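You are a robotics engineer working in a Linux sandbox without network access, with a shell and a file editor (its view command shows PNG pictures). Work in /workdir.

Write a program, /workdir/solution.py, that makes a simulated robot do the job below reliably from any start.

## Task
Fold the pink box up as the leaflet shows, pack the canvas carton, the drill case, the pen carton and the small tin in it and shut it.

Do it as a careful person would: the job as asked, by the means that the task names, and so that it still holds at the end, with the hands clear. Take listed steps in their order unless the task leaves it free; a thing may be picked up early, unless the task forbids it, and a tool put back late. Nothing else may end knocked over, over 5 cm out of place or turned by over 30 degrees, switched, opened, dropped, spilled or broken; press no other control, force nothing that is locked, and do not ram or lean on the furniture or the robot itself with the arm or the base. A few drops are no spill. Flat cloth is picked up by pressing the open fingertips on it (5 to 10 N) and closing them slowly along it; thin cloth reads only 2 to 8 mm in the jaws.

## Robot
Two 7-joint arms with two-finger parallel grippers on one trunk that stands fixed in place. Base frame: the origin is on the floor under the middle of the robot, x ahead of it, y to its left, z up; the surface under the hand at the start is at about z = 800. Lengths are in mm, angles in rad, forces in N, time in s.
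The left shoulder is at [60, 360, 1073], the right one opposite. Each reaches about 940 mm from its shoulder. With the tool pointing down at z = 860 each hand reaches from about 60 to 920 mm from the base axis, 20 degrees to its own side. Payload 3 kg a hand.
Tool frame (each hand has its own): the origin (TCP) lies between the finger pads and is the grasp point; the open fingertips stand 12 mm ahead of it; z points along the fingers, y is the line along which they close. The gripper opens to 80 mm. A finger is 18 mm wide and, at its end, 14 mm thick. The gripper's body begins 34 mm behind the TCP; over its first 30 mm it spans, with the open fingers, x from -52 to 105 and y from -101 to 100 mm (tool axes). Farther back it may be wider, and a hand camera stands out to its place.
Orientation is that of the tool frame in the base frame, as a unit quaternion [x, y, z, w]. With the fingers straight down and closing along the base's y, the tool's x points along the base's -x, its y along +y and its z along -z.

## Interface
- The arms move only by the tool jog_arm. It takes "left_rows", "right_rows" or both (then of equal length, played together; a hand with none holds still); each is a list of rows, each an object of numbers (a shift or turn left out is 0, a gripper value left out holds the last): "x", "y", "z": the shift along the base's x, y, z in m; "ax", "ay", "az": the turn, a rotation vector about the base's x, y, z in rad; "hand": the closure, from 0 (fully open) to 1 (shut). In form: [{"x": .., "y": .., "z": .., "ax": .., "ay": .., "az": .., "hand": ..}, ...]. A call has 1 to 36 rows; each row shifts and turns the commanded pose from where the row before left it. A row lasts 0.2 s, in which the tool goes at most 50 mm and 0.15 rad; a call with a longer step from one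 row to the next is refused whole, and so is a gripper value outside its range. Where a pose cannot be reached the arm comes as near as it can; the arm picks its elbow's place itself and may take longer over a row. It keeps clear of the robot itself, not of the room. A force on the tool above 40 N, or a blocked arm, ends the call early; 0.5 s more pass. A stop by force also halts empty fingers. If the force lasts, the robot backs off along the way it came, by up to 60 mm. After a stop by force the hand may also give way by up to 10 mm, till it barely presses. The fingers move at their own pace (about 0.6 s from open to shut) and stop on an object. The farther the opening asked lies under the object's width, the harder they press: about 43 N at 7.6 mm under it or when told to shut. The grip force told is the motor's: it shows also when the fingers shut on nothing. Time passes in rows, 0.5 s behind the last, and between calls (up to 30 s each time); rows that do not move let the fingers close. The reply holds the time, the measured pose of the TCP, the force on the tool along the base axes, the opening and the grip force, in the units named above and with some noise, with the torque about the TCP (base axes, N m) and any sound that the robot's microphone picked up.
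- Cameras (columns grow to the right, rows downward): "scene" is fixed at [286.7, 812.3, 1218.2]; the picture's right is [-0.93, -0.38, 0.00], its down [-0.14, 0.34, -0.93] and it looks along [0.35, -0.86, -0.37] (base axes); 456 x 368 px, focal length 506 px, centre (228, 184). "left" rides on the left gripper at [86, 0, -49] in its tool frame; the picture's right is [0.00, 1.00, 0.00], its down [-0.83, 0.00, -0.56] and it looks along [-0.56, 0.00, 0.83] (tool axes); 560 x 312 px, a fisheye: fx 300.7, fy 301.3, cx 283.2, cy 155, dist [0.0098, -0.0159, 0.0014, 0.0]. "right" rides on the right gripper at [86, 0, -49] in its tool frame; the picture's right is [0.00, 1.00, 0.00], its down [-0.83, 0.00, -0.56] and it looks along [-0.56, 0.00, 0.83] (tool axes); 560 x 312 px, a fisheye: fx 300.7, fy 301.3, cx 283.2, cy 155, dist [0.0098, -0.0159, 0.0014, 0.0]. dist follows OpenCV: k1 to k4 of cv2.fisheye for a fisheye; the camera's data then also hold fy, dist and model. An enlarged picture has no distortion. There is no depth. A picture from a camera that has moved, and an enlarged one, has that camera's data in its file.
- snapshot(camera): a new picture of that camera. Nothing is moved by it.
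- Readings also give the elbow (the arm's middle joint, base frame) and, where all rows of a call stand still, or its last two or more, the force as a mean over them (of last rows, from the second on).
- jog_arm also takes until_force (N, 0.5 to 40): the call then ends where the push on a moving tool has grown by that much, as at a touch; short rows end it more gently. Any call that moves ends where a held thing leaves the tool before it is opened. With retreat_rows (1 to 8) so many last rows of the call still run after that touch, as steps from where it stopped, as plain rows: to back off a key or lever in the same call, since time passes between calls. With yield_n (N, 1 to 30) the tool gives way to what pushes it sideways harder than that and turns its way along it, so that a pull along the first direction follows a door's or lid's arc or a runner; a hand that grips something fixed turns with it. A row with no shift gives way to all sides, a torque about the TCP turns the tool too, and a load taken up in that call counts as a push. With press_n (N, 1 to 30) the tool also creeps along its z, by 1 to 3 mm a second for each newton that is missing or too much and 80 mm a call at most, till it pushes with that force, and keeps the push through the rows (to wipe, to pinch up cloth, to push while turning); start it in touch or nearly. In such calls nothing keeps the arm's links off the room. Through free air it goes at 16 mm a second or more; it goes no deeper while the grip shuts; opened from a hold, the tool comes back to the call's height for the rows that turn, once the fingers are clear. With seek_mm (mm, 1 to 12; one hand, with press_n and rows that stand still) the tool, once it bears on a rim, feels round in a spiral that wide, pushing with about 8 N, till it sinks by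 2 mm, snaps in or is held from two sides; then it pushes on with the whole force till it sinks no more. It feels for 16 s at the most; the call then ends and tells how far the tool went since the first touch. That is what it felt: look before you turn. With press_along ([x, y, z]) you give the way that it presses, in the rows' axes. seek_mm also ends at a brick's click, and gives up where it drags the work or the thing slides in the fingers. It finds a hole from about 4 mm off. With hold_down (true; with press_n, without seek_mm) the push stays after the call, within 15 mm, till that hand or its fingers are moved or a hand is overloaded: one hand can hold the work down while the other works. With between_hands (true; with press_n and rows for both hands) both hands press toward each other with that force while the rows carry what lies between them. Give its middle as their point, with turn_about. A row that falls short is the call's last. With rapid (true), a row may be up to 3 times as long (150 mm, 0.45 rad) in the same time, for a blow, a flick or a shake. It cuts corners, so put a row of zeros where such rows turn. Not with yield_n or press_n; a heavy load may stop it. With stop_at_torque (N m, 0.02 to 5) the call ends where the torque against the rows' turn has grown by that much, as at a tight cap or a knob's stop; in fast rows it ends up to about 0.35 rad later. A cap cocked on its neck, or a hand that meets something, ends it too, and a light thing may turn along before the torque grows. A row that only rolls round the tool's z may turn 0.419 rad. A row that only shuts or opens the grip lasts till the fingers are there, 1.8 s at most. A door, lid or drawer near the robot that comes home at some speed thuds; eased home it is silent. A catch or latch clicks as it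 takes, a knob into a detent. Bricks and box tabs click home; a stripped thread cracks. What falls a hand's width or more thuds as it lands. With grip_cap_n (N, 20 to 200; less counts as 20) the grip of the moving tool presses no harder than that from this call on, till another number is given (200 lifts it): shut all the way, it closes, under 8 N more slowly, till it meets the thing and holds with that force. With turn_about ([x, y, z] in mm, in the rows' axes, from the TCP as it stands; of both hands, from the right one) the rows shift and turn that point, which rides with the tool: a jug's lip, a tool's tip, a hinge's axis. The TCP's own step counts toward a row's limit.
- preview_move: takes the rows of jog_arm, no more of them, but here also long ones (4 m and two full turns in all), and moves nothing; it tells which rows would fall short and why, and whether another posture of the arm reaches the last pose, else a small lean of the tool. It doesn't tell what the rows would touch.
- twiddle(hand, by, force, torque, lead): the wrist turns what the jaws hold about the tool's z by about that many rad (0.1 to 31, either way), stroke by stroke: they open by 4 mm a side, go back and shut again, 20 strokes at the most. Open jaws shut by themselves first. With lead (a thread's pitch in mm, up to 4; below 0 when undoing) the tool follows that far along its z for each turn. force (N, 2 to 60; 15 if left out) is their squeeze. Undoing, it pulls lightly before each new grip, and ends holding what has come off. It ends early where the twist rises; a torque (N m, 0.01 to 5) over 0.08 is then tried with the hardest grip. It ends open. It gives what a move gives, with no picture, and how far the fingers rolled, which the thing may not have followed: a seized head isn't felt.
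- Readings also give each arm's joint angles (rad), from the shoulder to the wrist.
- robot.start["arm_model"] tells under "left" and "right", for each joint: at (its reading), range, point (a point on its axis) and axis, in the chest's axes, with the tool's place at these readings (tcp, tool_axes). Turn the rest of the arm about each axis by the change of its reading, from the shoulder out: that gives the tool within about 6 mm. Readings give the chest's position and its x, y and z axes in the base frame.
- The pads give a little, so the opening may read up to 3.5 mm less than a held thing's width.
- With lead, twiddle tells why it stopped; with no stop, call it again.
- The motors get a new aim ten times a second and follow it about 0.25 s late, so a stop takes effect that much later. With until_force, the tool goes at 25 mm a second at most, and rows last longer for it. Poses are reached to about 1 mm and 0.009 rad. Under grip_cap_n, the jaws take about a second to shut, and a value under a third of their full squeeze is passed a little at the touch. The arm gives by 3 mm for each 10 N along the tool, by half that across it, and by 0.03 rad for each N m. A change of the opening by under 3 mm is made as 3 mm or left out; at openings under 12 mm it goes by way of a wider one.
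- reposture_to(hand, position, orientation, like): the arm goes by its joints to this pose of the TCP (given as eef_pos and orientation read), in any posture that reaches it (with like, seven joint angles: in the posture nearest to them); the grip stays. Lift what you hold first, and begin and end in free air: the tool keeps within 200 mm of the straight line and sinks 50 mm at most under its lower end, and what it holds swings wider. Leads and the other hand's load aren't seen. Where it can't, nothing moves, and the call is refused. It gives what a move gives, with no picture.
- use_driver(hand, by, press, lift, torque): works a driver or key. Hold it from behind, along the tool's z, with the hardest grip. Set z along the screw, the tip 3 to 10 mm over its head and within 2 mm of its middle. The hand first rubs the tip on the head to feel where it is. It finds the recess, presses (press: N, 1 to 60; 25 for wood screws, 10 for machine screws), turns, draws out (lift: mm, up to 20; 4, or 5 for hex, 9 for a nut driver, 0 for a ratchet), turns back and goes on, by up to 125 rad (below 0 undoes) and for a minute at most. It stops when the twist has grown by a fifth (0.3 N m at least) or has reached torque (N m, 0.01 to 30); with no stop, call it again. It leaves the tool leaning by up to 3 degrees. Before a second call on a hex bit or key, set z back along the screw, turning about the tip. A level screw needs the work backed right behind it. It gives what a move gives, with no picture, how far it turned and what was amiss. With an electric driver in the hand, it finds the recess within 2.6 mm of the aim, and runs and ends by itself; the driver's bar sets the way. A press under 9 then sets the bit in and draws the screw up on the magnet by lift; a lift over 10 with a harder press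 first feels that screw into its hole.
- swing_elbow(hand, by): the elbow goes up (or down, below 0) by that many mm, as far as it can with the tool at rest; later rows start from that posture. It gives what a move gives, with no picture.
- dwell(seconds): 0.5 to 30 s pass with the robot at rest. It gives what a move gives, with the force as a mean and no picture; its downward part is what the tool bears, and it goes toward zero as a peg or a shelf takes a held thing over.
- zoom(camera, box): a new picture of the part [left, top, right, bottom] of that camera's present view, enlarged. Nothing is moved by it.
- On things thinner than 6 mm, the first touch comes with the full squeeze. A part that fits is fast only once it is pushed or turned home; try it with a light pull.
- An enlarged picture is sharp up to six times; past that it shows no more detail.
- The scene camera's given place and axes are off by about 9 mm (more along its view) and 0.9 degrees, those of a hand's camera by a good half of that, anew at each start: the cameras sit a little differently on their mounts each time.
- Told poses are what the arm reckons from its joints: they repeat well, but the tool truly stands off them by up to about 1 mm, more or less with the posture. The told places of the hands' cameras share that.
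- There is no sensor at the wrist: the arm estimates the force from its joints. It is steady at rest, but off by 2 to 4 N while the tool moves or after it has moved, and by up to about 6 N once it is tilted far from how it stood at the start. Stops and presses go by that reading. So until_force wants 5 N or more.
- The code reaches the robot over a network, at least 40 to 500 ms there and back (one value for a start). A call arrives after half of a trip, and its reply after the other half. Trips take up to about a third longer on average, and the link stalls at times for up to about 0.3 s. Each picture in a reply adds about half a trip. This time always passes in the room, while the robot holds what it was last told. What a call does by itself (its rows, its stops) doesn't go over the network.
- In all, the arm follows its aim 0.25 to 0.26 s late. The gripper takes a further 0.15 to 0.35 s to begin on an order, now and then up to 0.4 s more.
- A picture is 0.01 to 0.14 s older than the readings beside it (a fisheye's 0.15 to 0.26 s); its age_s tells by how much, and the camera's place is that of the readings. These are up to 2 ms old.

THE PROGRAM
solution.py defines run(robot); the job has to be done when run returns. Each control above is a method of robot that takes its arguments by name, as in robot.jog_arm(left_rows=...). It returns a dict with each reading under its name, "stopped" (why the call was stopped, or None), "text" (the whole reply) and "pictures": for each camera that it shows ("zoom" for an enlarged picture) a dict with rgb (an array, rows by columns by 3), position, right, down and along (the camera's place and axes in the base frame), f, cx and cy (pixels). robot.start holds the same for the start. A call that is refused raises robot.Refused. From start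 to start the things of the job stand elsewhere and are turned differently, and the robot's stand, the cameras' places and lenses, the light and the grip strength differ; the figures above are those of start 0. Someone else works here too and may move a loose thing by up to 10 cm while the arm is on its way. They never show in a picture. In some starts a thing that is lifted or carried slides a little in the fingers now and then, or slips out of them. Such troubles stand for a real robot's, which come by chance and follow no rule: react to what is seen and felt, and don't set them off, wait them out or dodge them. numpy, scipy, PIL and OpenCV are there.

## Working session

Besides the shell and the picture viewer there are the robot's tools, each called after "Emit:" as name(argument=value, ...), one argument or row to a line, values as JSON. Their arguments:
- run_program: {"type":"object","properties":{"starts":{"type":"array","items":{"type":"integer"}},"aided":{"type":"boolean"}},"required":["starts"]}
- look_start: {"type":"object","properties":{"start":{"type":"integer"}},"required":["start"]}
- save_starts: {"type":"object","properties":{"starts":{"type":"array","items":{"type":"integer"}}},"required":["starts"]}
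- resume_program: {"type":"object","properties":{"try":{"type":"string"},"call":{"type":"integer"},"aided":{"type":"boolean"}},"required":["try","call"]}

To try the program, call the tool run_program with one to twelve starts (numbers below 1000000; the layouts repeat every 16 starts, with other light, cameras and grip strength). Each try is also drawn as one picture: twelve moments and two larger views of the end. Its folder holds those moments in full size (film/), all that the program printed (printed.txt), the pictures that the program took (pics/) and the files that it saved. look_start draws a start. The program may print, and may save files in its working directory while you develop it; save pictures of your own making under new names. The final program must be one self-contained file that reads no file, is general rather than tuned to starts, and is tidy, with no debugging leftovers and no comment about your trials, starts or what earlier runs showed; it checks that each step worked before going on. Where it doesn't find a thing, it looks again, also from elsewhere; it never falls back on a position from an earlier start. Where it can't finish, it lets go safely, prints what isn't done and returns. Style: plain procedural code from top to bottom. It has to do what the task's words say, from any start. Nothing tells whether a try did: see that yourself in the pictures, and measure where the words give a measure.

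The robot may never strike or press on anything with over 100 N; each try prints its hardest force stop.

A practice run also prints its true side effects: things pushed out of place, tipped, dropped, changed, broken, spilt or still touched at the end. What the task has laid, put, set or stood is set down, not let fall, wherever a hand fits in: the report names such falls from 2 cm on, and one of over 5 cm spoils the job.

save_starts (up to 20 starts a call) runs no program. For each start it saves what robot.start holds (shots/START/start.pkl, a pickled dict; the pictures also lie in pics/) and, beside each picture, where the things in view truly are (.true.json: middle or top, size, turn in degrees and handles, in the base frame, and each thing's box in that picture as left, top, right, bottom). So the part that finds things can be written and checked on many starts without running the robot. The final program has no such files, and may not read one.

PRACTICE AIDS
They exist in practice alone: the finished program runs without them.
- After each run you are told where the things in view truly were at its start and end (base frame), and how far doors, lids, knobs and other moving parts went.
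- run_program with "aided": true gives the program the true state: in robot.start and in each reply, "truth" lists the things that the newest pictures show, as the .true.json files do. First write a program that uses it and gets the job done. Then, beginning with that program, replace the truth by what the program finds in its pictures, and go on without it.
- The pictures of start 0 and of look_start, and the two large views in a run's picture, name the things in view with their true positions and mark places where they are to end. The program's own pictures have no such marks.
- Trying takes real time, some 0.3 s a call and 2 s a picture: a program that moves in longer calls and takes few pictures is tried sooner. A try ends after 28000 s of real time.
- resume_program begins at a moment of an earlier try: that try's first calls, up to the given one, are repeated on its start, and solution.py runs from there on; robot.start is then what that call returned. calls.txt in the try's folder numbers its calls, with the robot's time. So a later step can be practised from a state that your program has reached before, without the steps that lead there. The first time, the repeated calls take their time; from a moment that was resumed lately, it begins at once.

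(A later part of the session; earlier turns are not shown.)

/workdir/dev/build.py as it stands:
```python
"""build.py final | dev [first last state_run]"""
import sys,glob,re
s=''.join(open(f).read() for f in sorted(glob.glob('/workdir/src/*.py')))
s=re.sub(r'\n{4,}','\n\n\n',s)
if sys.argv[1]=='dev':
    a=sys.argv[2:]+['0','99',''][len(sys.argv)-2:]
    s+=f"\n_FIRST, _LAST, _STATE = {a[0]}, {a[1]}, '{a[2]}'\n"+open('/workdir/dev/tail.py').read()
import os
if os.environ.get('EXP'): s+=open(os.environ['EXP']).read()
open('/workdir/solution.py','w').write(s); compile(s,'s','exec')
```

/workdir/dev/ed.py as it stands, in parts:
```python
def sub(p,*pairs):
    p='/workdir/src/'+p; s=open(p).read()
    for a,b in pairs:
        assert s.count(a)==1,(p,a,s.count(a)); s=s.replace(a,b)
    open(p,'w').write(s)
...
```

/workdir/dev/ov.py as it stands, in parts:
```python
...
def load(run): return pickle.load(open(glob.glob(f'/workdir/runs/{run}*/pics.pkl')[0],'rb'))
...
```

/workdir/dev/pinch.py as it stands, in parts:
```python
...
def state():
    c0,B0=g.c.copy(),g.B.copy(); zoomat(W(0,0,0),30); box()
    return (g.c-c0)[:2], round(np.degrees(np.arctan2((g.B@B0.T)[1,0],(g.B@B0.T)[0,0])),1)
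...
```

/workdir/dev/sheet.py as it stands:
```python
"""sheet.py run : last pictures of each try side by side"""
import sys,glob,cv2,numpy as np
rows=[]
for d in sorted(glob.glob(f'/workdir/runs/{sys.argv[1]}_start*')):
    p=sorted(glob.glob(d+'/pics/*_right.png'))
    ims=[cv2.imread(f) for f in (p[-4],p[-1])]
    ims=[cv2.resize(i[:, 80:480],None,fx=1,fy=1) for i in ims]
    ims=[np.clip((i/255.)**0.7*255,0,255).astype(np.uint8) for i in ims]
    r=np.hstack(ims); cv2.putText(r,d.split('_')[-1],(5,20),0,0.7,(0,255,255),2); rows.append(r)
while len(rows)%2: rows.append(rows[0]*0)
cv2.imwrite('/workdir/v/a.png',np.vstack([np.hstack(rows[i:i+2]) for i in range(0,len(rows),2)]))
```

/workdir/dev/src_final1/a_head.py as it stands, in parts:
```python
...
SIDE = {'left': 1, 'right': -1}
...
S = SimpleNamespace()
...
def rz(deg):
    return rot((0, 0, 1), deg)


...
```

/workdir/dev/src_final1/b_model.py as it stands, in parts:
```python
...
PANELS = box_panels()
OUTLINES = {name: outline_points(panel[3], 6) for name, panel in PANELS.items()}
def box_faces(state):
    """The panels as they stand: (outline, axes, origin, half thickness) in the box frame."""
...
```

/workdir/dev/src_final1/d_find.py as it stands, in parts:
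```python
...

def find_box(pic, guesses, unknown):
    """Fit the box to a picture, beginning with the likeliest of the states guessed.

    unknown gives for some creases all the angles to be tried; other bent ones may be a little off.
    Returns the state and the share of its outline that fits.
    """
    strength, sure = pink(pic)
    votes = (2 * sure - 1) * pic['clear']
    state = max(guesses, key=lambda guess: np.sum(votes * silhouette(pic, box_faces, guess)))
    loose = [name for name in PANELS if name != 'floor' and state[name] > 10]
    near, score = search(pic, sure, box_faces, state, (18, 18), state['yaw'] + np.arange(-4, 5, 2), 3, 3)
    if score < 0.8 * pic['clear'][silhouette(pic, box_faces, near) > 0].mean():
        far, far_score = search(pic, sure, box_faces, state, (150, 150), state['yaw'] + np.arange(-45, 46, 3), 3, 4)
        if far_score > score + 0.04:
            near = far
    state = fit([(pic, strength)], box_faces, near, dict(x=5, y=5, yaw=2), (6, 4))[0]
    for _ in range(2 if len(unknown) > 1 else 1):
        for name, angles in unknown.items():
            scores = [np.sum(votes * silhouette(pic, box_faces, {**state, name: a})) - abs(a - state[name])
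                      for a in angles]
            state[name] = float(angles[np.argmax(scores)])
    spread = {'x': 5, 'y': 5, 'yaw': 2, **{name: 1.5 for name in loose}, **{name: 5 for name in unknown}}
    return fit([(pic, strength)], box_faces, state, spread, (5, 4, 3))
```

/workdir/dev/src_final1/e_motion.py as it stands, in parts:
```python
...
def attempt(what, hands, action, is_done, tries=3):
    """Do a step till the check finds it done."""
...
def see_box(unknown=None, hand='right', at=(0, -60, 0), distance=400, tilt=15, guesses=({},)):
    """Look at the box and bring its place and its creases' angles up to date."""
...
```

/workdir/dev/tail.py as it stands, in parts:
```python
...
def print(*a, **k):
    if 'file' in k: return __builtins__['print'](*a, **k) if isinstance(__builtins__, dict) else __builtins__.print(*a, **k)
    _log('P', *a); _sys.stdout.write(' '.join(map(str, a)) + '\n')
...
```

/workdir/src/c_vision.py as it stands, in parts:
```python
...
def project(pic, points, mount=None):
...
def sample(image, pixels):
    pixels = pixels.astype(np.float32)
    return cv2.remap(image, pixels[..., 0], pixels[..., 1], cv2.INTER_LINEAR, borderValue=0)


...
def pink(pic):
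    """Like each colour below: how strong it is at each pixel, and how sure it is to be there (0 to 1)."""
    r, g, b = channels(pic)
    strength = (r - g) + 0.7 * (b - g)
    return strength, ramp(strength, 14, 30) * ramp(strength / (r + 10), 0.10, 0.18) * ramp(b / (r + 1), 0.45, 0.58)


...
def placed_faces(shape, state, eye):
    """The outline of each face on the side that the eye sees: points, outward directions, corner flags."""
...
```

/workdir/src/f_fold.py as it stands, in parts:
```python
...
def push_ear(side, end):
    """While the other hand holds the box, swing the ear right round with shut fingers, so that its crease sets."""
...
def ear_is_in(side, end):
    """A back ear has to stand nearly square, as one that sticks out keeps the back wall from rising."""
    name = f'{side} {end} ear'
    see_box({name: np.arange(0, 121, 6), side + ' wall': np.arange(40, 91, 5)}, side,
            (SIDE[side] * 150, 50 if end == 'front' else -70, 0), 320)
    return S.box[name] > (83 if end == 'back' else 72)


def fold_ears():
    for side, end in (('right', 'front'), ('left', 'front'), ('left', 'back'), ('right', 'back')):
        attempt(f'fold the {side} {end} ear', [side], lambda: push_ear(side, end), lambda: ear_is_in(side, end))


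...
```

View /workdir/v/b.png

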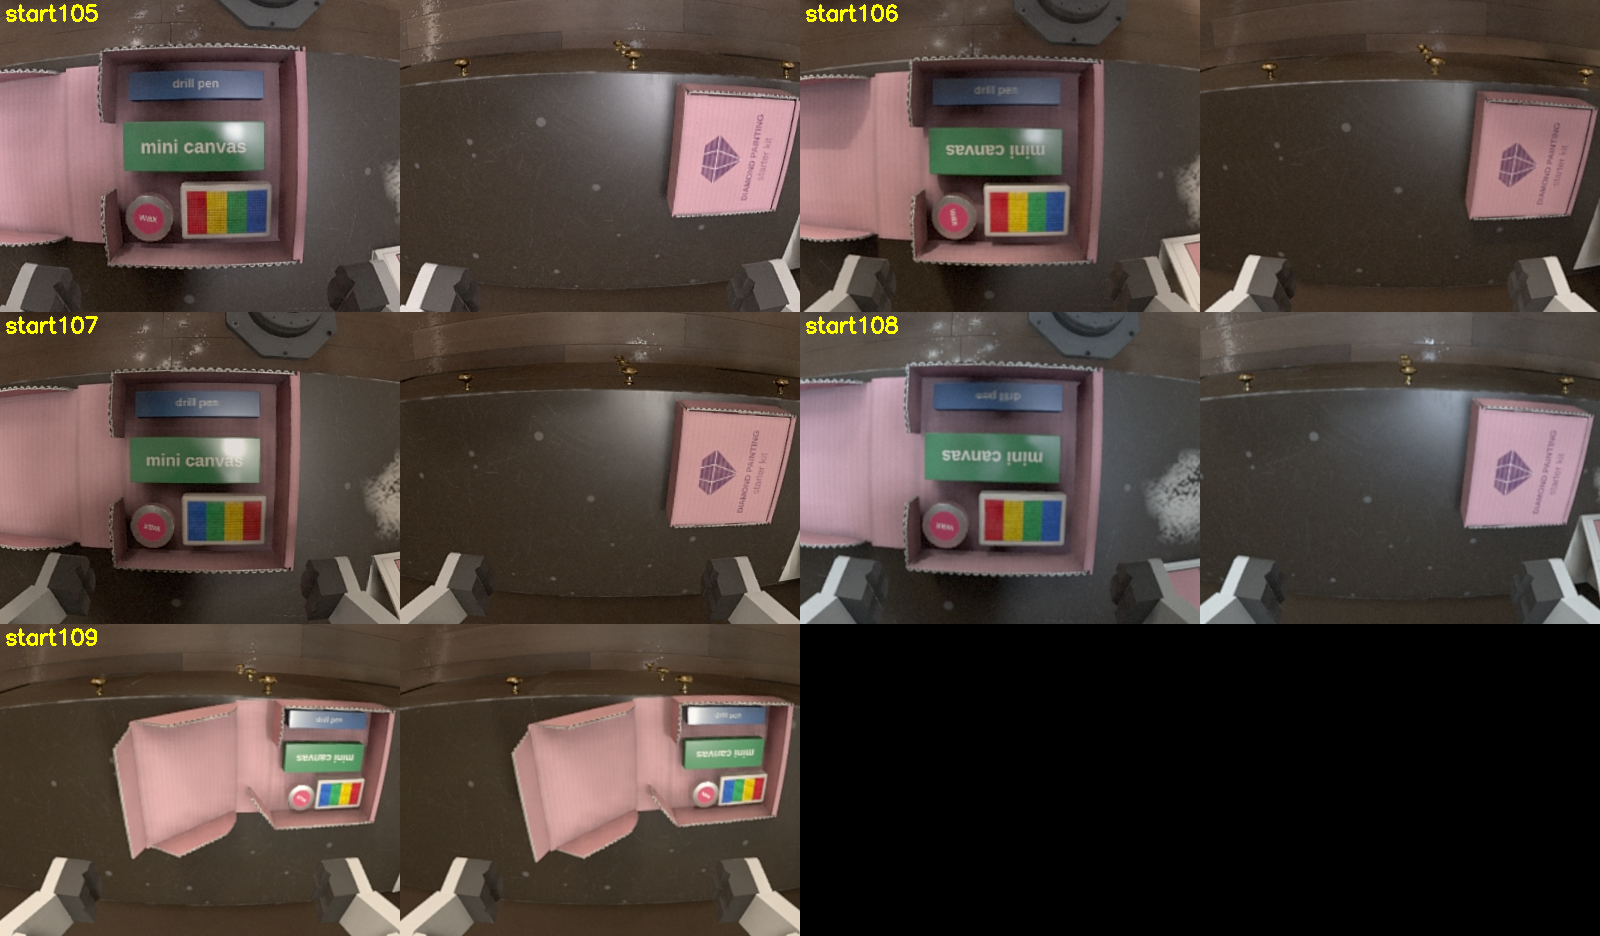

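```bash
cd /workdir && python dev/build.py dev 0 4 && tail -3 solution.py
```

```text
    _log('== end call', _D.n)
    for p in _D.pics: p['pic']['clear'] = p['pic']['clear'].astype(np.uint8)
    _pk.dump(_D.pics, open('pics.pkl', 'wb'))
```

Emit:
run_program(
  starts=[109],
  aided=true,
)

```text
start 109: the program ran to its end; ended at 207 s after 135 calls; force stops 0; side effects: kit box left side is still touched; picture: runs/064_start109/film.png
truly, at the start (base frame, mm): pink box middle [660.0, -290.0, 801.0], turned -174.0 degrees; canvas carton middle [636.0, 262.0, 810.0], turned 89.0 degrees; pink box inside top [660.0, -291.0, 803.0], turned -174.0 degrees; drill case middle [639.0, -19.0, 810.0], turned -80.0 degrees; pen carton middle [564.0, 200.0, 809.0], turned 103.0 degrees; small tin middle [653.0, 150.0, 809.0], turned 172.0 degrees; pink box right side middle [542.0, -302.0, 801.0], turned to 0.0 degrees (shut 90.0, open 0.0); pink box right front ear middle [531.0, -190.0, 801.0], turned to -0.0 degrees (shut 90.0, open 0.0); leaflet middle [845.0, 136.0, 933.0], turned -88.0 degrees; pink box front wall middle [648.0, -177.0, 801.0], turned to -0.0 degrees (shut 90.0, open 0.0); pink box right back ear middle [554.0, -414.0, 801.0], turned to 0.0 degrees (shut 90.0, open 0.0); pink box wall top middle [645.0, -147.0, 801.0], turned to -0.0 degrees (shut 90.0, open 0.0); pink box inner wall middle [642.0, -118.0, 801.0], turned to -0.0 degrees (shut 90.0, open 0.0); pink box back wall middle [672.0, -402.0, 801.0], turned to -0.0 degrees (shut 90.0, open 0.0); pink box left side middle [777.0, -277.0, 801.0], turned to 0.0 degrees (shut 90.0, open 0.0); pink box left front ear middle [765.0, -165.0, 801.0], turned to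 -0.0 degrees (shut 90.0, open 0.0)
truly, at the end (base frame, mm): pink box middle [531.0, -272.0, 802.0], turned -86.0 degrees; canvas carton middle [636.0, 262.0, 810.0], turned 89.0 degrees; pink box inside top [533.0, -271.0, 804.0], turned -86.0 degrees; drill case middle [639.0, -19.0, 810.0], turned -80.0 degrees; pen carton middle [564.0, 200.0, 809.0], turned 103.0 degrees; small tin middle [653.0, 150.0, 809.0], turned 172.0 degrees; pink box left side middle [524.0, -169.0, 827.0], turned to 65.7 degrees (shut 90.0, open 0.0); pink box left front ear middle [442.0, -202.0, 839.0], turned to 87.9 degrees (shut 90.0, open 0.0); pink box left back ear middle [610.0, -190.0, 838.0], turned to 88.7 degrees (shut 90.0, open 0.0); pink box front wall middle [418.0, -279.0, 803.0], turned to -0.2 degrees (shut 90.0, open 0.0); pink box back wall middle [644.0, -264.0, 801.0], turned to 0.5 degrees (shut 90.0, open 0.0); pink box wall top middle [388.0, -282.0, 803.0], turned to -0.0 degrees (shut 90.0, open 0.0); pink box inner wall middle [359.0, -284.0, 804.0], turned to -0.0 degrees (shut 90.0, open 0.0); pink box right back ear middle [621.0, -351.0, 841.0], turned to 88.7 degrees (shut 90.0, open 0.0); pink box right front ear middle [453.0, -363.0, 842.0], turned to 87.9 degrees (shut 90.0, open 0.0); pink box right side middle [539.0, -380.0, 823.0], turned to 50.8 degrees (shut 90.0, open 0.0)
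truly, parts that move: pink box right side turns from 90 (shut) to 0 (open) degrees: 0 at the start, 0 to 128.5 on the way, 50.8 at the end; pink box right front ear turns from 90 (shut) to 0 (open) degrees: -0 at the start, -0 to 172 on the way, 87.9 at the end; pink box front wall turns from 90 (shut) to 0 (open) degrees: -0 at the start, -0.2 to -0 on the way, -0.2 at the end; pink box right back ear turns from 90 (shut) to 0 (open) degrees: 0 at the start, 0 to 171.8 on the way, 88.7 at the end; pink box wall top turns from 90 (shut) to 0 (open) degrees: -0 at the start, -0 to -0 on the way, -0 at the end; pink box inner wall turns from 90 (shut) to 0 (open) degrees: -0 at the start, -0 to -0 on the way, -0 at the end; pink box back wall turns from 90 (shut) to 0 (open) degrees: -0 at the start, -1.8 to 0.9 on the way, 0.5 at the end; pink box left side turns from 90 (shut) to 0 (open) degrees: 0 at the start, 0 to 128 on the way, 65.7 at the end
The box is folded, packed and shut.
```

```bash
cd /workdir && sed -n '/== 4/,$p' runs/064_start109/log.txt | sed -E 's/ J \[[^]]*\]//g' | cut -c1-200; sed -n 100,119p runs/063_start109/calls.txt | tr '\n' ';'; cat > solution.py <<'EOF'
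import numpy as np
def run(robot):
    r = robot.start
    for h in ('left', 'right'):
        print(h, r[h + '_eef_pos'], r[h + '_orientation'], r[h + '_wrist_force'], r[h + '_gripper_width'])
    for c in ('scene', 'left', 'right'):
        s = robot.snapshot(camera=c)
        print(c, [(t['name'][9:], t['centre'], t.get('now', t.get('yaw'))) for t in s['truth'] if t['name'] == 'pink box' or 'ear' in t['name'] or 'side' in t['name']])
    robot.zoom(camera='scene', box=[200, 100, 456, 300])
EOF
```

```text
== 4 fold the ears call 92
# 93 travel<approach  l [129.   -9.3 135.1] F [-1.1  0.7  0.3] w 49.9
# 94 hold_wall<push_ear  l [110.8  -9.7  44. ] F [ 0.3  0.7 -0.2] w 49.9
# 95 hold_wall<push_ear  l [110.6  -9.5  43.5] F [ 1.1 -0.2 -0.8] w 2.9
# 96 travel<approach  r [-137.7  125.2  122.3] F [-0.5  3.   1.1] w 0.0
# 97 push_ear<fold_ears  r [-137.7  124.8   42.4] F [0.2 2.9 0.5] w 0.0
# 98 push_ear<fold_ears  r [-90.3  41.6  42.4] F [-1.8  3.1  0.9] w 0.0
# 99 push_ear<fold_ears  r [-77.1 116.5 130.1] F [-0.4  1.6  0.8] w 0.0
# 100 travel<look_at  r [-149.2   84.   233.7] F [ 1.5  0.8 -0.1] w 80.0
@ 101 r box 536.7,-272.1,92.4 cov 0.94 err 0.7,-2.1,0.4 rw=56(54) rfe=90(88)
# 102 travel<approach  r [-128.9   -0.2  134.7] F [-0.8  1.   0.3] w 49.9
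# 103 hold_wall<push_ear  r [-110.5   -0.5   42.6] F [-1.8  3.2 -0.1] w 49.9
# 104 hold_wall<push_ear  r [-109.6   -0.6   43.6] F [-1.1  5.   2.6] w 2.9
# 105 release_wall<push_ear  l [112.7 -10.8  44.1] F [-0.4 -0.6  0.2] w 39.8
# 106 release_wall<push_ear  l [129.4 -10.3 130.6] F [ 0.5 -0.1 -1.2] w 39.8
# 107 travel<approach  l [138.9 126.1 123. ] F [ 0.4  0.9 -0.2] w 0.0
# 108 push_ear<fold_ears  l [138.  124.5  42.1] F [0.8 0.9 1.6] w 0.0
# 109 push_ear<fold_ears  l [89.3 41.2 42.2] F [-1.  -0.3  1.3] w 0.0
# 110 push_ear<fold_ears  l [ 75.6 115.9 129.8] F [ 0.8  0.  -0.7] w 0.0
# 111 travel<look_at  l [150.8  83.8 233.6] F [-0.3  0.2  0.7] w 79.8
@ 112 l box 536.7,-269.1,92.0 cov 0.86 err 0.7,2.9,0.0 lw=56(55) lfe=90(88)
# 113 travel<approach  l [ 137.6 -125.8  121.5] F [0.3 0.4 1. ] w 0.0
# 114 push_ear<fold_ears  l [ 137.8 -126.3   41.9] F [0.1 1.2 0. ] w 0.0
# 115 push_ear<fold_ears  l [ 90.1 -42.1  41.3] F [ 1.5 -0.3  0.6] w 0.0
# 116 push_ear<fold_ears  l [  76.5 -116.7  128.4] F [ 0.1  0.5 -0.6] w 0.0
# 117 travel<look_at  l [151.3 -36.4 233.3] F [-0.5  1.4  0.8] w 79.8
@ 118 l box 529.7,-272.0,94.6 cov 0.91 err -0.3,0.0,0.6 lw=57(57) lbe=55(63)
# 119 travel<approach  l [ 137.3 -125.9  121.7] F [-1.1 -0.8  0.7] w 0.0
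# 120 push_ear<fold_ears  l [ 137.8 -125.8   41.3] F [1.1 2.5 0.4] w 0.0
# 121 push_ear<fold_ears  l [ 90.  -42.5  41.7] F [ 0.4 -0.6  0.1] w 0.0
# 122 push_ear<fold_ears  l [  76.2 -117.1  128.5] F [-0.1 -0.5 -0.1] w 0.0
# 123 travel<look_at  l [152.4 -37.1 232.7] F [0.  1.2 0.2] w 80.0
@ 124 l box 529.9,-271.7,94.3 cov 1.00 err -0.1,0.3,0.3 lw=50(50) lbe=86(89) rw=70(65)
# 125 travel<approach  l [127.3   9.  133.3] F [ 0.8  1.3 -0.3] w 49.9
# 126 hold_wall<push_ear  l [110.2  10.9  43.8] F [0.2 0.8 0.7] w 49.9
# 127 hold_wall<push_ear  l [110.5  10.4  43.8] F [-0.2 -0.5 -0.4] w 2.9
# 128 release_wall<push_ear  r [-110.9   -3.    43.2] F [-1.4  1.8 -1.4] w 39.8
# 129 release_wall<push_ear  r [-127.8   -2.5  130.3] F [0.6 4.  0.6] w 39.8
# 130 travel<approach  r [-138.3 -125.8  121.5] F [-0.7  0.9 -2.3] w 0.0
# 131 push_ear<fold_ears  r [-137.9 -125.7   41.8] F [-2.7  1.6 -0.4] w 0.0
# 132 push_ear<fold_ears  r [-90.5 -41.4  42.1] F [0.1 1.9 0.3] w 0.0
# 133 push_ear<fold_ears  r [ -77.1 -116.3  128.8] F [ 1.1  3.  -1.2] w 0.0
# 134 travel<look_at  r [-147.6  -35.4  233. ] F [0.  2.4 0.5] w 80.0
@ 135 r box 531.9,-270.1,94.0 cov 0.99 err 0.9,1.9,-0.0 rw=51(51) rbe=89(89)
P The box is folded, packed and shut.
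== end call 135
100 155.6 s jog_arm;101 155.7 s snapshot;102 157.5 s jog_arm;103 158.8 s jog_arm;104 160.0 s jog_arm;105 161.3 s jog_arm;106 162.7 s jog_arm;107 164.2 s jog_arm;108 165.4 s jog_arm;109 168.5 s jog_arm;110 170.7 s jog_arm;111 172.1 s jog_arm;112 172.1 s snapshot;113 174.3 s jog_arm;114 175.5 s jog_arm;115 178.6 s jog_arm;116 180.8 s jog_arm;117 182.3 s jog_arm;118 182.4 s snapshot;119 184.2 s jog_arm;
```

Emit:
resume_program(
  try="063_start109",
  call=115,
  aided=true,
)

```text
start 109: the program crashed; ended at 179 s after 1 calls; force stops 0; side effects: kit box right side is still touched; kit box left back ear is still touched; picture: runs/065_start109/film.png
truly, at the start (base frame, mm): pink box middle [660.0, -290.0, 801.0], turned -174.0 degrees; canvas carton middle [636.0, 262.0, 810.0], turned 89.0 degrees; pink box inside top [660.0, -291.0, 803.0], turned -174.0 degrees; drill case middle [639.0, -19.0, 810.0], turned -80.0 degrees; pen carton middle [564.0, 200.0, 809.0], turned 103.0 degrees; small tin middle [653.0, 150.0, 809.0], turned 172.0 degrees; pink box right side middle [542.0, -302.0, 801.0], turned to 0.0 degrees (shut 90.0, open 0.0); pink box right front ear middle [531.0, -190.0, 801.0], turned to -0.0 degrees (shut 90.0, open 0.0); leaflet middle [845.0, 136.0, 933.0], turned -88.0 degrees; pink box front wall middle [648.0, -177.0, 801.0], turned to -0.0 degrees (shut 90.0, open 0.0); pink box right back ear middle [554.0, -414.0, 801.0], turned to 0.0 degrees (shut 90.0, open 0.0); pink box wall top middle [645.0, -147.0, 801.0], turned to -0.0 degrees (shut 90.0, open 0.0); pink box inner wall middle [642.0, -118.0, 801.0], turned to -0.0 degrees (shut 90.0, open 0.0); pink box back wall middle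 [672.0, -402.0, 801.0], turned to -0.0 degrees (shut 90.0, open 0.0); pink box left side middle [777.0, -277.0, 801.0], turned to 0.0 degrees (shut 90.0, open 0.0); pink box left front ear middle [765.0, -165.0, 801.0], turned to -0.0 degrees (shut 90.0, open 0.0)
truly, at the end (base frame, mm): pink box middle [514.0, -275.0, 801.0], turned -78.0 degrees; canvas carton middle [636.0, 262.0, 810.0], turned 89.0 degrees; pink box inside top [516.0, -275.0, 803.0], turned -78.0 degrees; drill case middle [639.0, -19.0, 810.0], turned -80.0 degrees; pen carton middle [564.0, 200.0, 809.0], turned 103.0 degrees; small tin middle [653.0, 150.0, 809.0], turned 172.0 degrees; pink box left back ear middle [570.0, -184.0, 839.0], turned to 106.0 degrees (shut 90.0, open 0.0); pink box right side middle [535.0, -375.0, 826.0], turned to 65.7 degrees (shut 90.0, open 0.0); pink box left side middle [492.0, -175.0, 825.0], turned to 66.3 degrees (shut 90.0, open 0.0); pink box back wall middle [625.0, -251.0, 804.0], turned to -1.8 degrees (shut 90.0, open 0.0); pink box right front ear middle [447.0, -367.0, 835.0], turned to 88.2 degrees (shut 90.0, open 0.0); pink box right back ear middle [645.0, -351.0, 830.0], turned to 0.1 degrees (shut 90.0, open 0.0); pink box left lid wing middle [711.0, -122.0, 803.0], turned to 0.6 degrees (shut 90.0, open 0.0); pink box lid middle [731.0, -228.0, 803.0], turned to -0.7 degrees (shut 90.0, open 0.0); pink box front wall middle [404.0, -299.0, 797.0], turned to -0.2 degrees (shut 90.0, open 0.0); pink box left front ear middle [415.0, -219.0, 834.0], turned to 87.9 degrees (shut 90.0, open 0.0)
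truly, parts that move: pink box right side turns from 90 (shut) to 0 (open) degrees: 0 at the start, 0 to 128.7 on the way, 65.7 at the end; pink box right front ear turns from 90 (shut) to 0 (open) degrees: -0 at the start, -0 to 172 on the way, 88.2 at the end; pink box front wall turns from 90 (shut) to 0 (open) degrees: -0 at the start, -0.2 to -0 on the way, -0.2 at the end; pink box right back ear turns from 90 (shut) to 0 (open) degrees: 0 at the start, 0 to 0.1 on the way, 0.1 at the end; pink box wall top turns from 90 (shut) to 0 (open) degrees: -0 at the start, -0 to -0 on the way, -0 at the end; pink box inner wall turns from 90 (shut) to 0 (open) degrees: -0 at the start, -0 to -0 on the way, -0 at the end; pink box back wall turns from 90 (shut) to 0 (open) degrees: -0 at the start, -2.3 to -0 on the way, -1.8 at the end; pink box left side turns from 90 (shut) to 0 (open) degrees: 0 at the start, 0 to 128 on the way, 66.3 at the end
left [581.9, -178.5, 841.5] [0.001, 0.995, -0.089, 0.051] [2.4, 0.1, -0.3] 0.0
right [540.0, -381.6, 843.1] [-0.019, 0.978, 0.206, -0.008] [-2.5, 3.2, 1.4] 5.3
Traceback (most recent call last):
  File "solution.py", line 8, in run
    print(c, [(t['name'][9:], t['centre'], t.get('now', t.get('yaw'))) for t in s['truth'] if t['name'] == 'pink box' or 'ear' in t['name'] or 'side' in t['name']])
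                              ~^^^^^^^^^^
KeyError: 'centre'
```

```bash
cd /workdir
python dev/build.py final; cat dev/evalbox.py; ls runs/*/pics.pkl | wc -l; grep -hE "^@ .*[lr][fb]e=" runs/05[5-9]*/log.txt runs/06*/log.txt | grep -oE "[lr][fb]e=[0-9]+\([0-9]+\)" | sort | uniq -c | sort -k2 | awk '{printf "%s x%s; ", $2, $1}'
```

```text
import sys; sys.path.insert(0,'/workdir/dev')
import ov
from ov import *
from multiprocessing import Pool
cv2.setNumThreads(1)
def one(p):
    pic=ov.use(p); st,share=ov.find_box(pic,*p['args']); t=p['truth'].get('pink box')
    ang=[st[n]-p['truth'][n]['now'] for n in p['args'][1] if n in p['truth']]
    return (st['x']-t['centre'][0],st['y']-t['centre'][1],wrap(st['yaw']-t['yaw']-180),share,max(np.abs(ang),default=0),st['swell'])
def cases(runs): return [dict(p,run=r) for r in runs for p in load(r) if 'args' in p and p['truth'].get('pink box') and max(p['args'][0][n] for n in PANELS if n!='floor')>10]
def report(name,P,show=False):
    with Pool(8) as pool: R=np.array(pool.map(one,P))
    print(name,'rms',np.sqrt((R[:,:3]**2).mean(0)).round(2),'max',np.abs(R[:,:3]).max(0).round(1),'share',R[:,3].mean().round(2),R[:,3].min().round(2),'ang',R[:,4].mean().round(1),R[:,4].max().round(1),'swell',R[:,5].mean().round(2))
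    if show:
        for p,r in zip(P,R): print(p['run'],p['n'],p['pic']['hand'],r.round(1))
if __name__=='__main__': report('now',cases(sys.argv[1:]),True)
37
lbe=42(63) x1; lbe=55(63) x1; lbe=77(76) x1; lbe=83(83) x1; lbe=84(89) x1; lbe=86(89) x2; lbe=87(88) x1; lbe=88(88) x2; lbe=88(89) x1; lbe=89(89) x1; lbe=90(76) x21; lbe=90(88) x1; lbe=90(89) x4; lbe=91(89) x2; lbe=91(90) x1; lbe=92(89) x1; lbe=93(89) x1; lbe=93(90) x1; lfe=90(85) x9; lfe=90(88) x5; lfe=90(89) x11; lfe=90(90) x3; lfe=96(87) x3; lfe=96(88) x2; lfe=96(90) x1; rbe=88(89) x1; rbe=89(89) x3; rbe=90(88) x1; rbe=90(89) x1; rbe=90(90) x2; rbe=91(89) x3; rbe=92(89) x3; rbe=93(90) x2; rbe=94(89) x3; rbe=94(90) x2; rbe=97(90) x2; rbe=98(90) x2; rfe=90(88) x3; rfe=90(89) x13; rfe=90(90) x2; rfe=90(92) x2; 
```

```bash
cd /workdir && cat > dev/eardata.py <<'EOF'
import glob,pickle,sys
out=[]
for f in sorted(glob.glob('/workdir/runs/*/pics.pkl')):
    if int(f.split('/')[-2][:3])<50: continue
    try: P=pickle.load(open(f,'rb'))
    except Exception as e: print(f,e); continue
    for p in P:
        if 'args' in p:
            e=[n for n in p['args'][1] if n.endswith('ear')]
            if e and e[0] in p['truth']: out.append(dict(p,run=f.split('/')[-2],ear=e[0]))
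pickle.dump(out,open('/workdir/dev/ears.pkl','wb')); print(len(out))
EOF
python dev/eardata.py; python - <<'EOF'
import pickle,cv2,numpy as np,sys
sys.path.insert(0,'/workdir')
import solution as s
D=pickle.load(open('/workdir/dev/ears.pkl','rb'))
ims=[]
for d in D[-13:-1]:
    pic=d['pic']; s.S.mount=d['mount']; s.S.table=d['table']; st=d['result']
    faces=s.placed_faces(s.box_faces,st,pic['position']); k=list(s.PANELS).index(d['ear'])
    c=s.project(pic,faces[k][0]).mean(0).astype(int)
    st_=s.pink(pic)[0]; bh=cv2.morphologyEx(st_,cv2.MORPH_BLACKHAT,np.ones((7,7),np.uint8))
    crop=lambda im: cv2.resize(cv2.getRectSubPix(im,(100,100),tuple(map(float,c))),None,fx=2.6,fy=2.6,interpolation=cv2.INTER_CUBIC)
    a=crop(pic['rgb'][...,::-1].copy()); b=crop(np.dstack([np.clip(bh*6,0,255).astype(np.uint8)]*3))
    cv2.putText(a,f"{d['ear']} {d['truth'][d['ear']]['now']:.0f}",(3,14),0,0.5,(0,255,255),1)
    ims.append(np.hstack([a,b]))
cv2.imwrite('/workdir/v/a.png',np.vstack([np.hstack(ims[i:i+3]) for i in range(0,12,3)]))
EOF
```

```text
100
```

View /workdir/v/a.png

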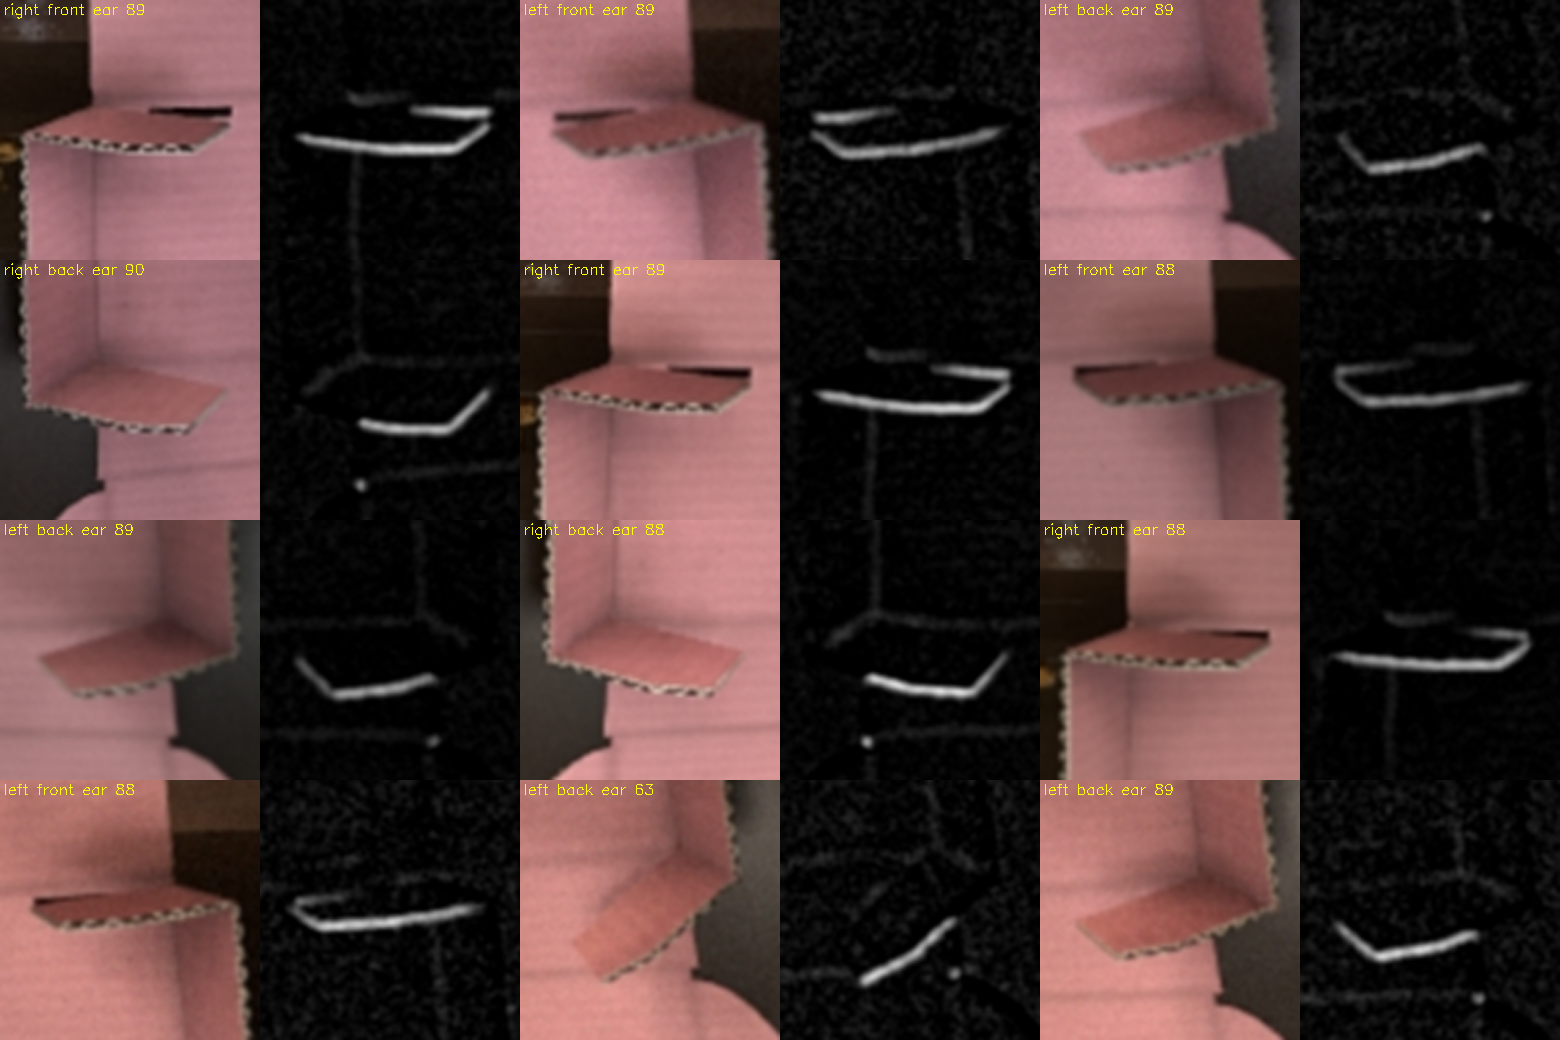

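```bash
cd /workdir && cat > dev/evalear.py <<'EOF'
import pickle,cv2,numpy as np,sys,json
sys.path.insert(0,'/workdir')
import solution as s
from solution import *
D=pickle.load(open('/workdir/dev/ears.pkl','rb'))
def ear_angle(pic, state, name, slack=2):
    lines = cv2.morphologyEx(pink(pic)[0], cv2.MORPH_BLACKHAT, np.ones((7, 7), np.uint8)) * pic['clear']
    lines = cv2.GaussianBlur(lines, (0, 0), 1)
    points = OUTLINES[name][0]
    top = points[np.abs(points[:, 0]) > 132]
    shifts = np.array([(u, v) for u in range(-slack, slack+1) for v in range(-slack, slack+1)])
    scores = {}
    for angle in range(0, 121):
        _, axes, origin, _ = box_faces({**state, name: angle})[list(PANELS).index(name)]
        w = np.array([state['x'], state['y'], S.table]) + (origin + top @ axes.T) @ rz(state['yaw']).T
        scores[angle] = sample(lines, project(pic, w) + shifts[:, None]).mean(1).max()
    a=max(scores, key=scores.get)
    return a, scores[a], max(v for k,v in scores.items() if abs(k-a)>12)
print(OUTLINES['left back ear'][0][np.abs(OUTLINES['left back ear'][0][:,0])>132][:,:2].round())
for slack in (0,1,2,3):
    R=[]
    for d in D:
        S.mount=d['mount']; S.table=d['table']
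        a,sc,o=ear_angle(d['pic'],d['result'],d['ear'],slack); R.append((a-d['truth'][d['ear']]['now'],sc,o/sc,a,d['truth'][d['ear']]['now']))
    R=np.array(R); print(slack,'err mean %.1f sd %.1f min %.1f max %.1f'%(R[:,0].mean(),R[:,0].std(),R[:,0].min(),R[:,0].max()),'score min %.1f'%R[:,1].min(),'other max %.2f'%R[:,2].max())
    for e in sorted({d['ear'] for d in D}):
        m=np.array([d['ear']==e for d in D]); print('   ',e,R[m,0].mean().round(1),R[m,0].min().round(1),R[m,0].max().round(1),R[m,2].max().round(2))
    print('   low', [(r[3],r[4]) for r in R if r[4]<85])
EOF
python dev/evalear.py
```

```text
[[ 137.  -83.]
 [ 143.  -83.]
 [ 143.  -89.]
 [ 143.  -95.]
 [ 143. -100.]
 [ 143. -106.]
 [ 143. -112.]
 [ 143. -117.]
 [ 143. -123.]
 [ 140. -128.]
 [ 138. -133.]
 [ 135. -138.]
 [ 133. -143.]]
0 err mean -1.9 sd 1.5 min -5.1 max 0.8 score min 8.4 other max 0.44
    left back ear -1.0 -3.7 0.2 0.19
    left front ear -3.0 -4.2 -2.1 0.42
    right back ear -0.4 -2.0 0.8 0.23
    right front ear -3.4 -5.1 -2.2 0.44
   low [(np.float64(78.0), np.float64(79.9)), (np.float64(75.0), np.float64(76.3)), (np.float64(82.0), np.float64(83.2)), (np.float64(60.0), np.float64(63.3)), (np.float64(59.0), np.float64(62.7))]
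1 err mean -0.8 sd 1.5 min -4.1 max 1.8 score min 8.6 other max 0.44
    left back ear 0.2 -1.7 1.8 0.25
    left front ear -1.9 -3.2 -0.5 0.44
    right back ear 0.7 -1.0 1.8 0.22
    right front ear -2.4 -4.1 -1.2 0.42
   low [(np.float64(80.0), np.float64(79.9)), (np.float64(76.0), np.float64(76.3)), (np.float64(83.0), np.float64(83.2)), (np.float64(62.0), np.float64(63.3)), (np.float64(61.0), np.float64(62.7))]
2 err mean -0.1 sd 1.8 min -3.2 max 3.1 score min 8.8 other max 0.46
    left back ear 1.2 -1.3 2.8 0.38
    left front ear -1.5 -3.2 -0.3 0.46
    right back ear 1.7 0.0 3.1 0.22
    right front ear -2.2 -3.2 -1.1 0.45
   low [(np.float64(80.0), np.float64(79.9)), (np.float64(77.0), np.float64(76.3)), (np.float64(84.0), np.float64(83.2)), (np.float64(62.0), np.float64(63.3)), (np.float64(63.0), np.float64(62.7))]
3 err mean 0.2 sd 2.3 min -3.3 max 4.0 score min 8.9 other max 0.63
    left back ear 2.3 -0.3 4.0 0.63
    left front ear -1.8 -3.2 -0.7 0.47
    right back ear 2.4 0.1 3.8 0.41
    right front ear -2.3 -3.3 -1.1 0.47
   low [(np.float64(80.0), np.float64(79.9)), (np.float64(78.0), np.float64(76.3)), (np.float64(85.0), np.float64(83.2)), (np.float64(63.0), np.float64(63.3)), (np.float64(65.0), np.float64(62.7))]
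```

```bash
cd /workdir && python - <<'EOF'
import sys
sys.path.insert(0,'dev')
from ed import sub
sub('d_find.py',("""def find_box(pic, guesses, unknown):
""",'''def find_ear(pic, state, name):
    """An ear's angle.  It stands pink on pink, so this is read from the pale cut edge along its top."""
    lines = cv2.morphologyEx(pink(pic)[0], cv2.MORPH_BLACKHAT, np.ones((7, 7), np.uint8)) * pic['clear']
    lines = cv2.GaussianBlur(lines, (0, 0), 1)
    on_top = np.abs(OUTLINES[name][0][:, 0]) > 132
    nudges = np.array([(u, v) for u in (-1, 0, 1) for v in (-1, 0, 1)])

    def match(angle):
        points = placed_faces(box_faces, {**state, name: angle}, pic['position'])[list(PANELS).index(name)][0]
        return sample(lines, project(pic, points[on_top]) + nudges[:, None]).mean(1).max()

    angle = max(range(121), key=match)
    return float(angle) if match(angle) > 4 else 0.


def find_box(pic, guesses, unknown):
'''))
sub('f_fold.py',("""    see_box({name: np.arange(0, 121, 6), side + ' wall': np.arange(40, 91, 5)}, side,
            (SIDE[side] * 150, 50 if end == 'front' else -70, 0), 320)
    return S.box[name] > (83 if end == 'back' else 72)
""","""    pic = see_box({name: np.arange(0, 121, 6), side + ' wall': np.arange(40, 91, 5)}, side,
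                  (SIDE[side] * 150, 50 if end == 'front' else -70, 0), 320)
    S.box[name] = find_ear(pic, S.box, name)
    return S.box[name] > (83 if end == 'back' else 76)
"""),("""        attempt(f'fold the {side} {end} ear', [side], lambda: push_ear(side, end), lambda: ear_is_in(side, end))
""","""        attempt(f'fold the {side} {end} ear', [side], lambda: push_ear(side, end), lambda: ear_is_in(side, end), 4)
"""))
EOF
python dev/build.py final; cat > dev/evalear.py <<'EOF'
import pickle,cv2,numpy as np,sys,json,time
from PIL import Image
sys.path.insert(0,'/workdir')
from solution import *
D=pickle.load(open('/workdir/dev/ears.pkl','rb'))
R=[]
for d in D:
    S.mount=d['mount']; S.table=d['table']; t=time.time()
    a=find_ear(d['pic'],d['result'],d['ear']); R.append((a-d['truth'][d['ear']]['now'],a,d['truth'][d['ear']]['now']))
R=np.array(R); print(time.time()-t)
for e in sorted({d['ear'] for d in D}):
    m=np.array([d['ear']==e for d in D]); print('   ',e,R[m,0].mean().round(1),R[m,0].min().round(1),R[m,0].max().round(1),'least good',R[m&(R[:,2]>85),1].min())
print('   low', [(float(r[1]),float(r[2])) for r in R if r[2]<85])
d=[d for d in D if d['run'].startswith('064') and d['ear']=='left back ear'][0]
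j=json.load(open('/workdir/runs/063_start109/pics/144_left.json'))
pic=dict(d['pic'],**{k:np.array(j[k]) for k in ('position','right','down','along')},rgb=np.array(Image.open('/workdir/runs/063_start109/pics/144_left.png').convert('RGB')))
S.mount=d['mount']; S.table=d['table']
st,sh=find_box(pic,*d['args']); print(sh,{k:round(float(v),1) for k,v in st.items()}, find_ear(pic,st,'left back ear'))
EOF
python dev/evalear.py
```

```text
0.05259370803833008
    left back ear -1.5 -3.7 -0.2 least good 84.0
    left front ear -1.4 -2.2 -0.5 least good 86.0
    right back ear -1.0 -3.0 0.1 least good 86.0
    right front ear -1.5 -2.5 -0.7 least good 86.0
   low [(78.0, 79.9), (75.0, 76.3), (82.0, 83.2), (60.0, 63.3), (59.0, 62.7)]
0.89 {'front wall': 0.0, 'wall top': 0.0, 'inner wall': 0.0, 'back wall': 0.0, 'lid': 0.0, 'flap': 0.0, 'left wall': 63.6, 'left wing': 0.0, 'left front ear': 89.8, 'left back ear': 90.0, 'right wall': 68.4, 'right wing': 0.0, 'right front ear': 89.7, 'right back ear': 0.0, 'x': 529.5, 'y': -271.0, 'yaw': 92.9, 'swell': 0.6} 50.0
```

```bash
cd /workdir && python - <<'EOF'
import glob,cv2,numpy as np
ims=[]
for r in ('062_start103','063_start106','063_start109'):
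    p=sorted(glob.glob(f'/workdir/runs/{r}/pics/*.png'))
    import json
    low=[i for i,f in enumerate(p) if json.load(open(f[:-4]+'.json'))['position'][2]<1000 and int(f.split('/')[-1][:3])>200]
    print(r,[p[i].split('/')[-1] for i in low])
    for i in low[:8]+[low[0]]*(8-len(low)):
        f=p[i]; im=cv2.resize(cv2.imread(f),None,fx=.7,fy=.7); cv2.putText(im,r[-3:]+' '+f.split('/')[-1][:-4],(5,20),0,0.6,(0,255,255),2); ims.append(im)
cv2.imwrite('/workdir/v/a.png',np.vstack([np.hstack(ims[i:i+4]) for i in range(0,len(ims),4)]))
EOF
```

```text
062_start103 ['312_right.png', '332_right.png', '348_right.png', '371_right.png', '394_right.png', '425_right.png']
063_start106 ['332_right.png', '334_right.png', '349_right.png', '373_right.png', '396_right.png', '420_left.png', '436_right.png']
063_start109 ['317_right.png', '340_right.png', '365_left.png', '382_right.png', '407_left.png', '423_right.png']
```

View /workdir/v/a.png

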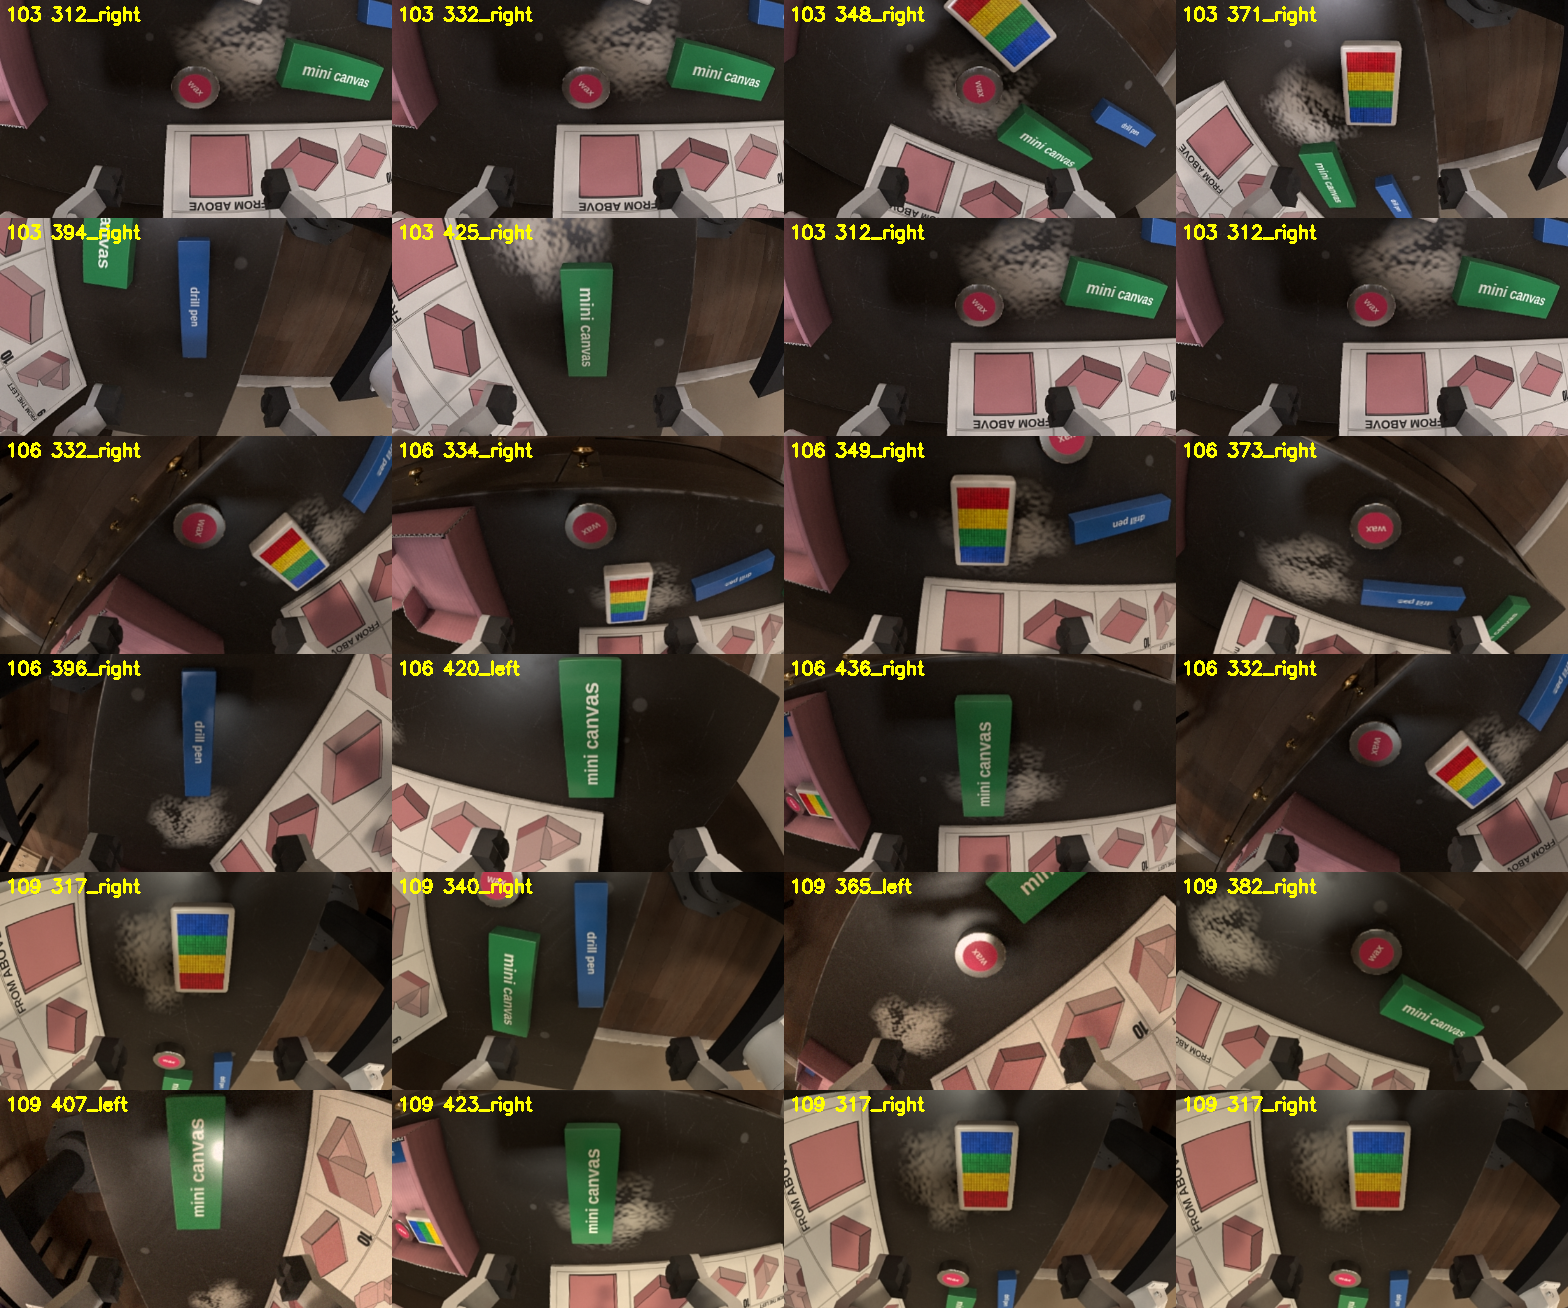

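```bash
cd /workdir && python dev/build.py final && awk 'length>120' solution.py; cp -r src dev/src_final2; cp solution.py dev/solution_final2.py
```

```text
(no output)
```

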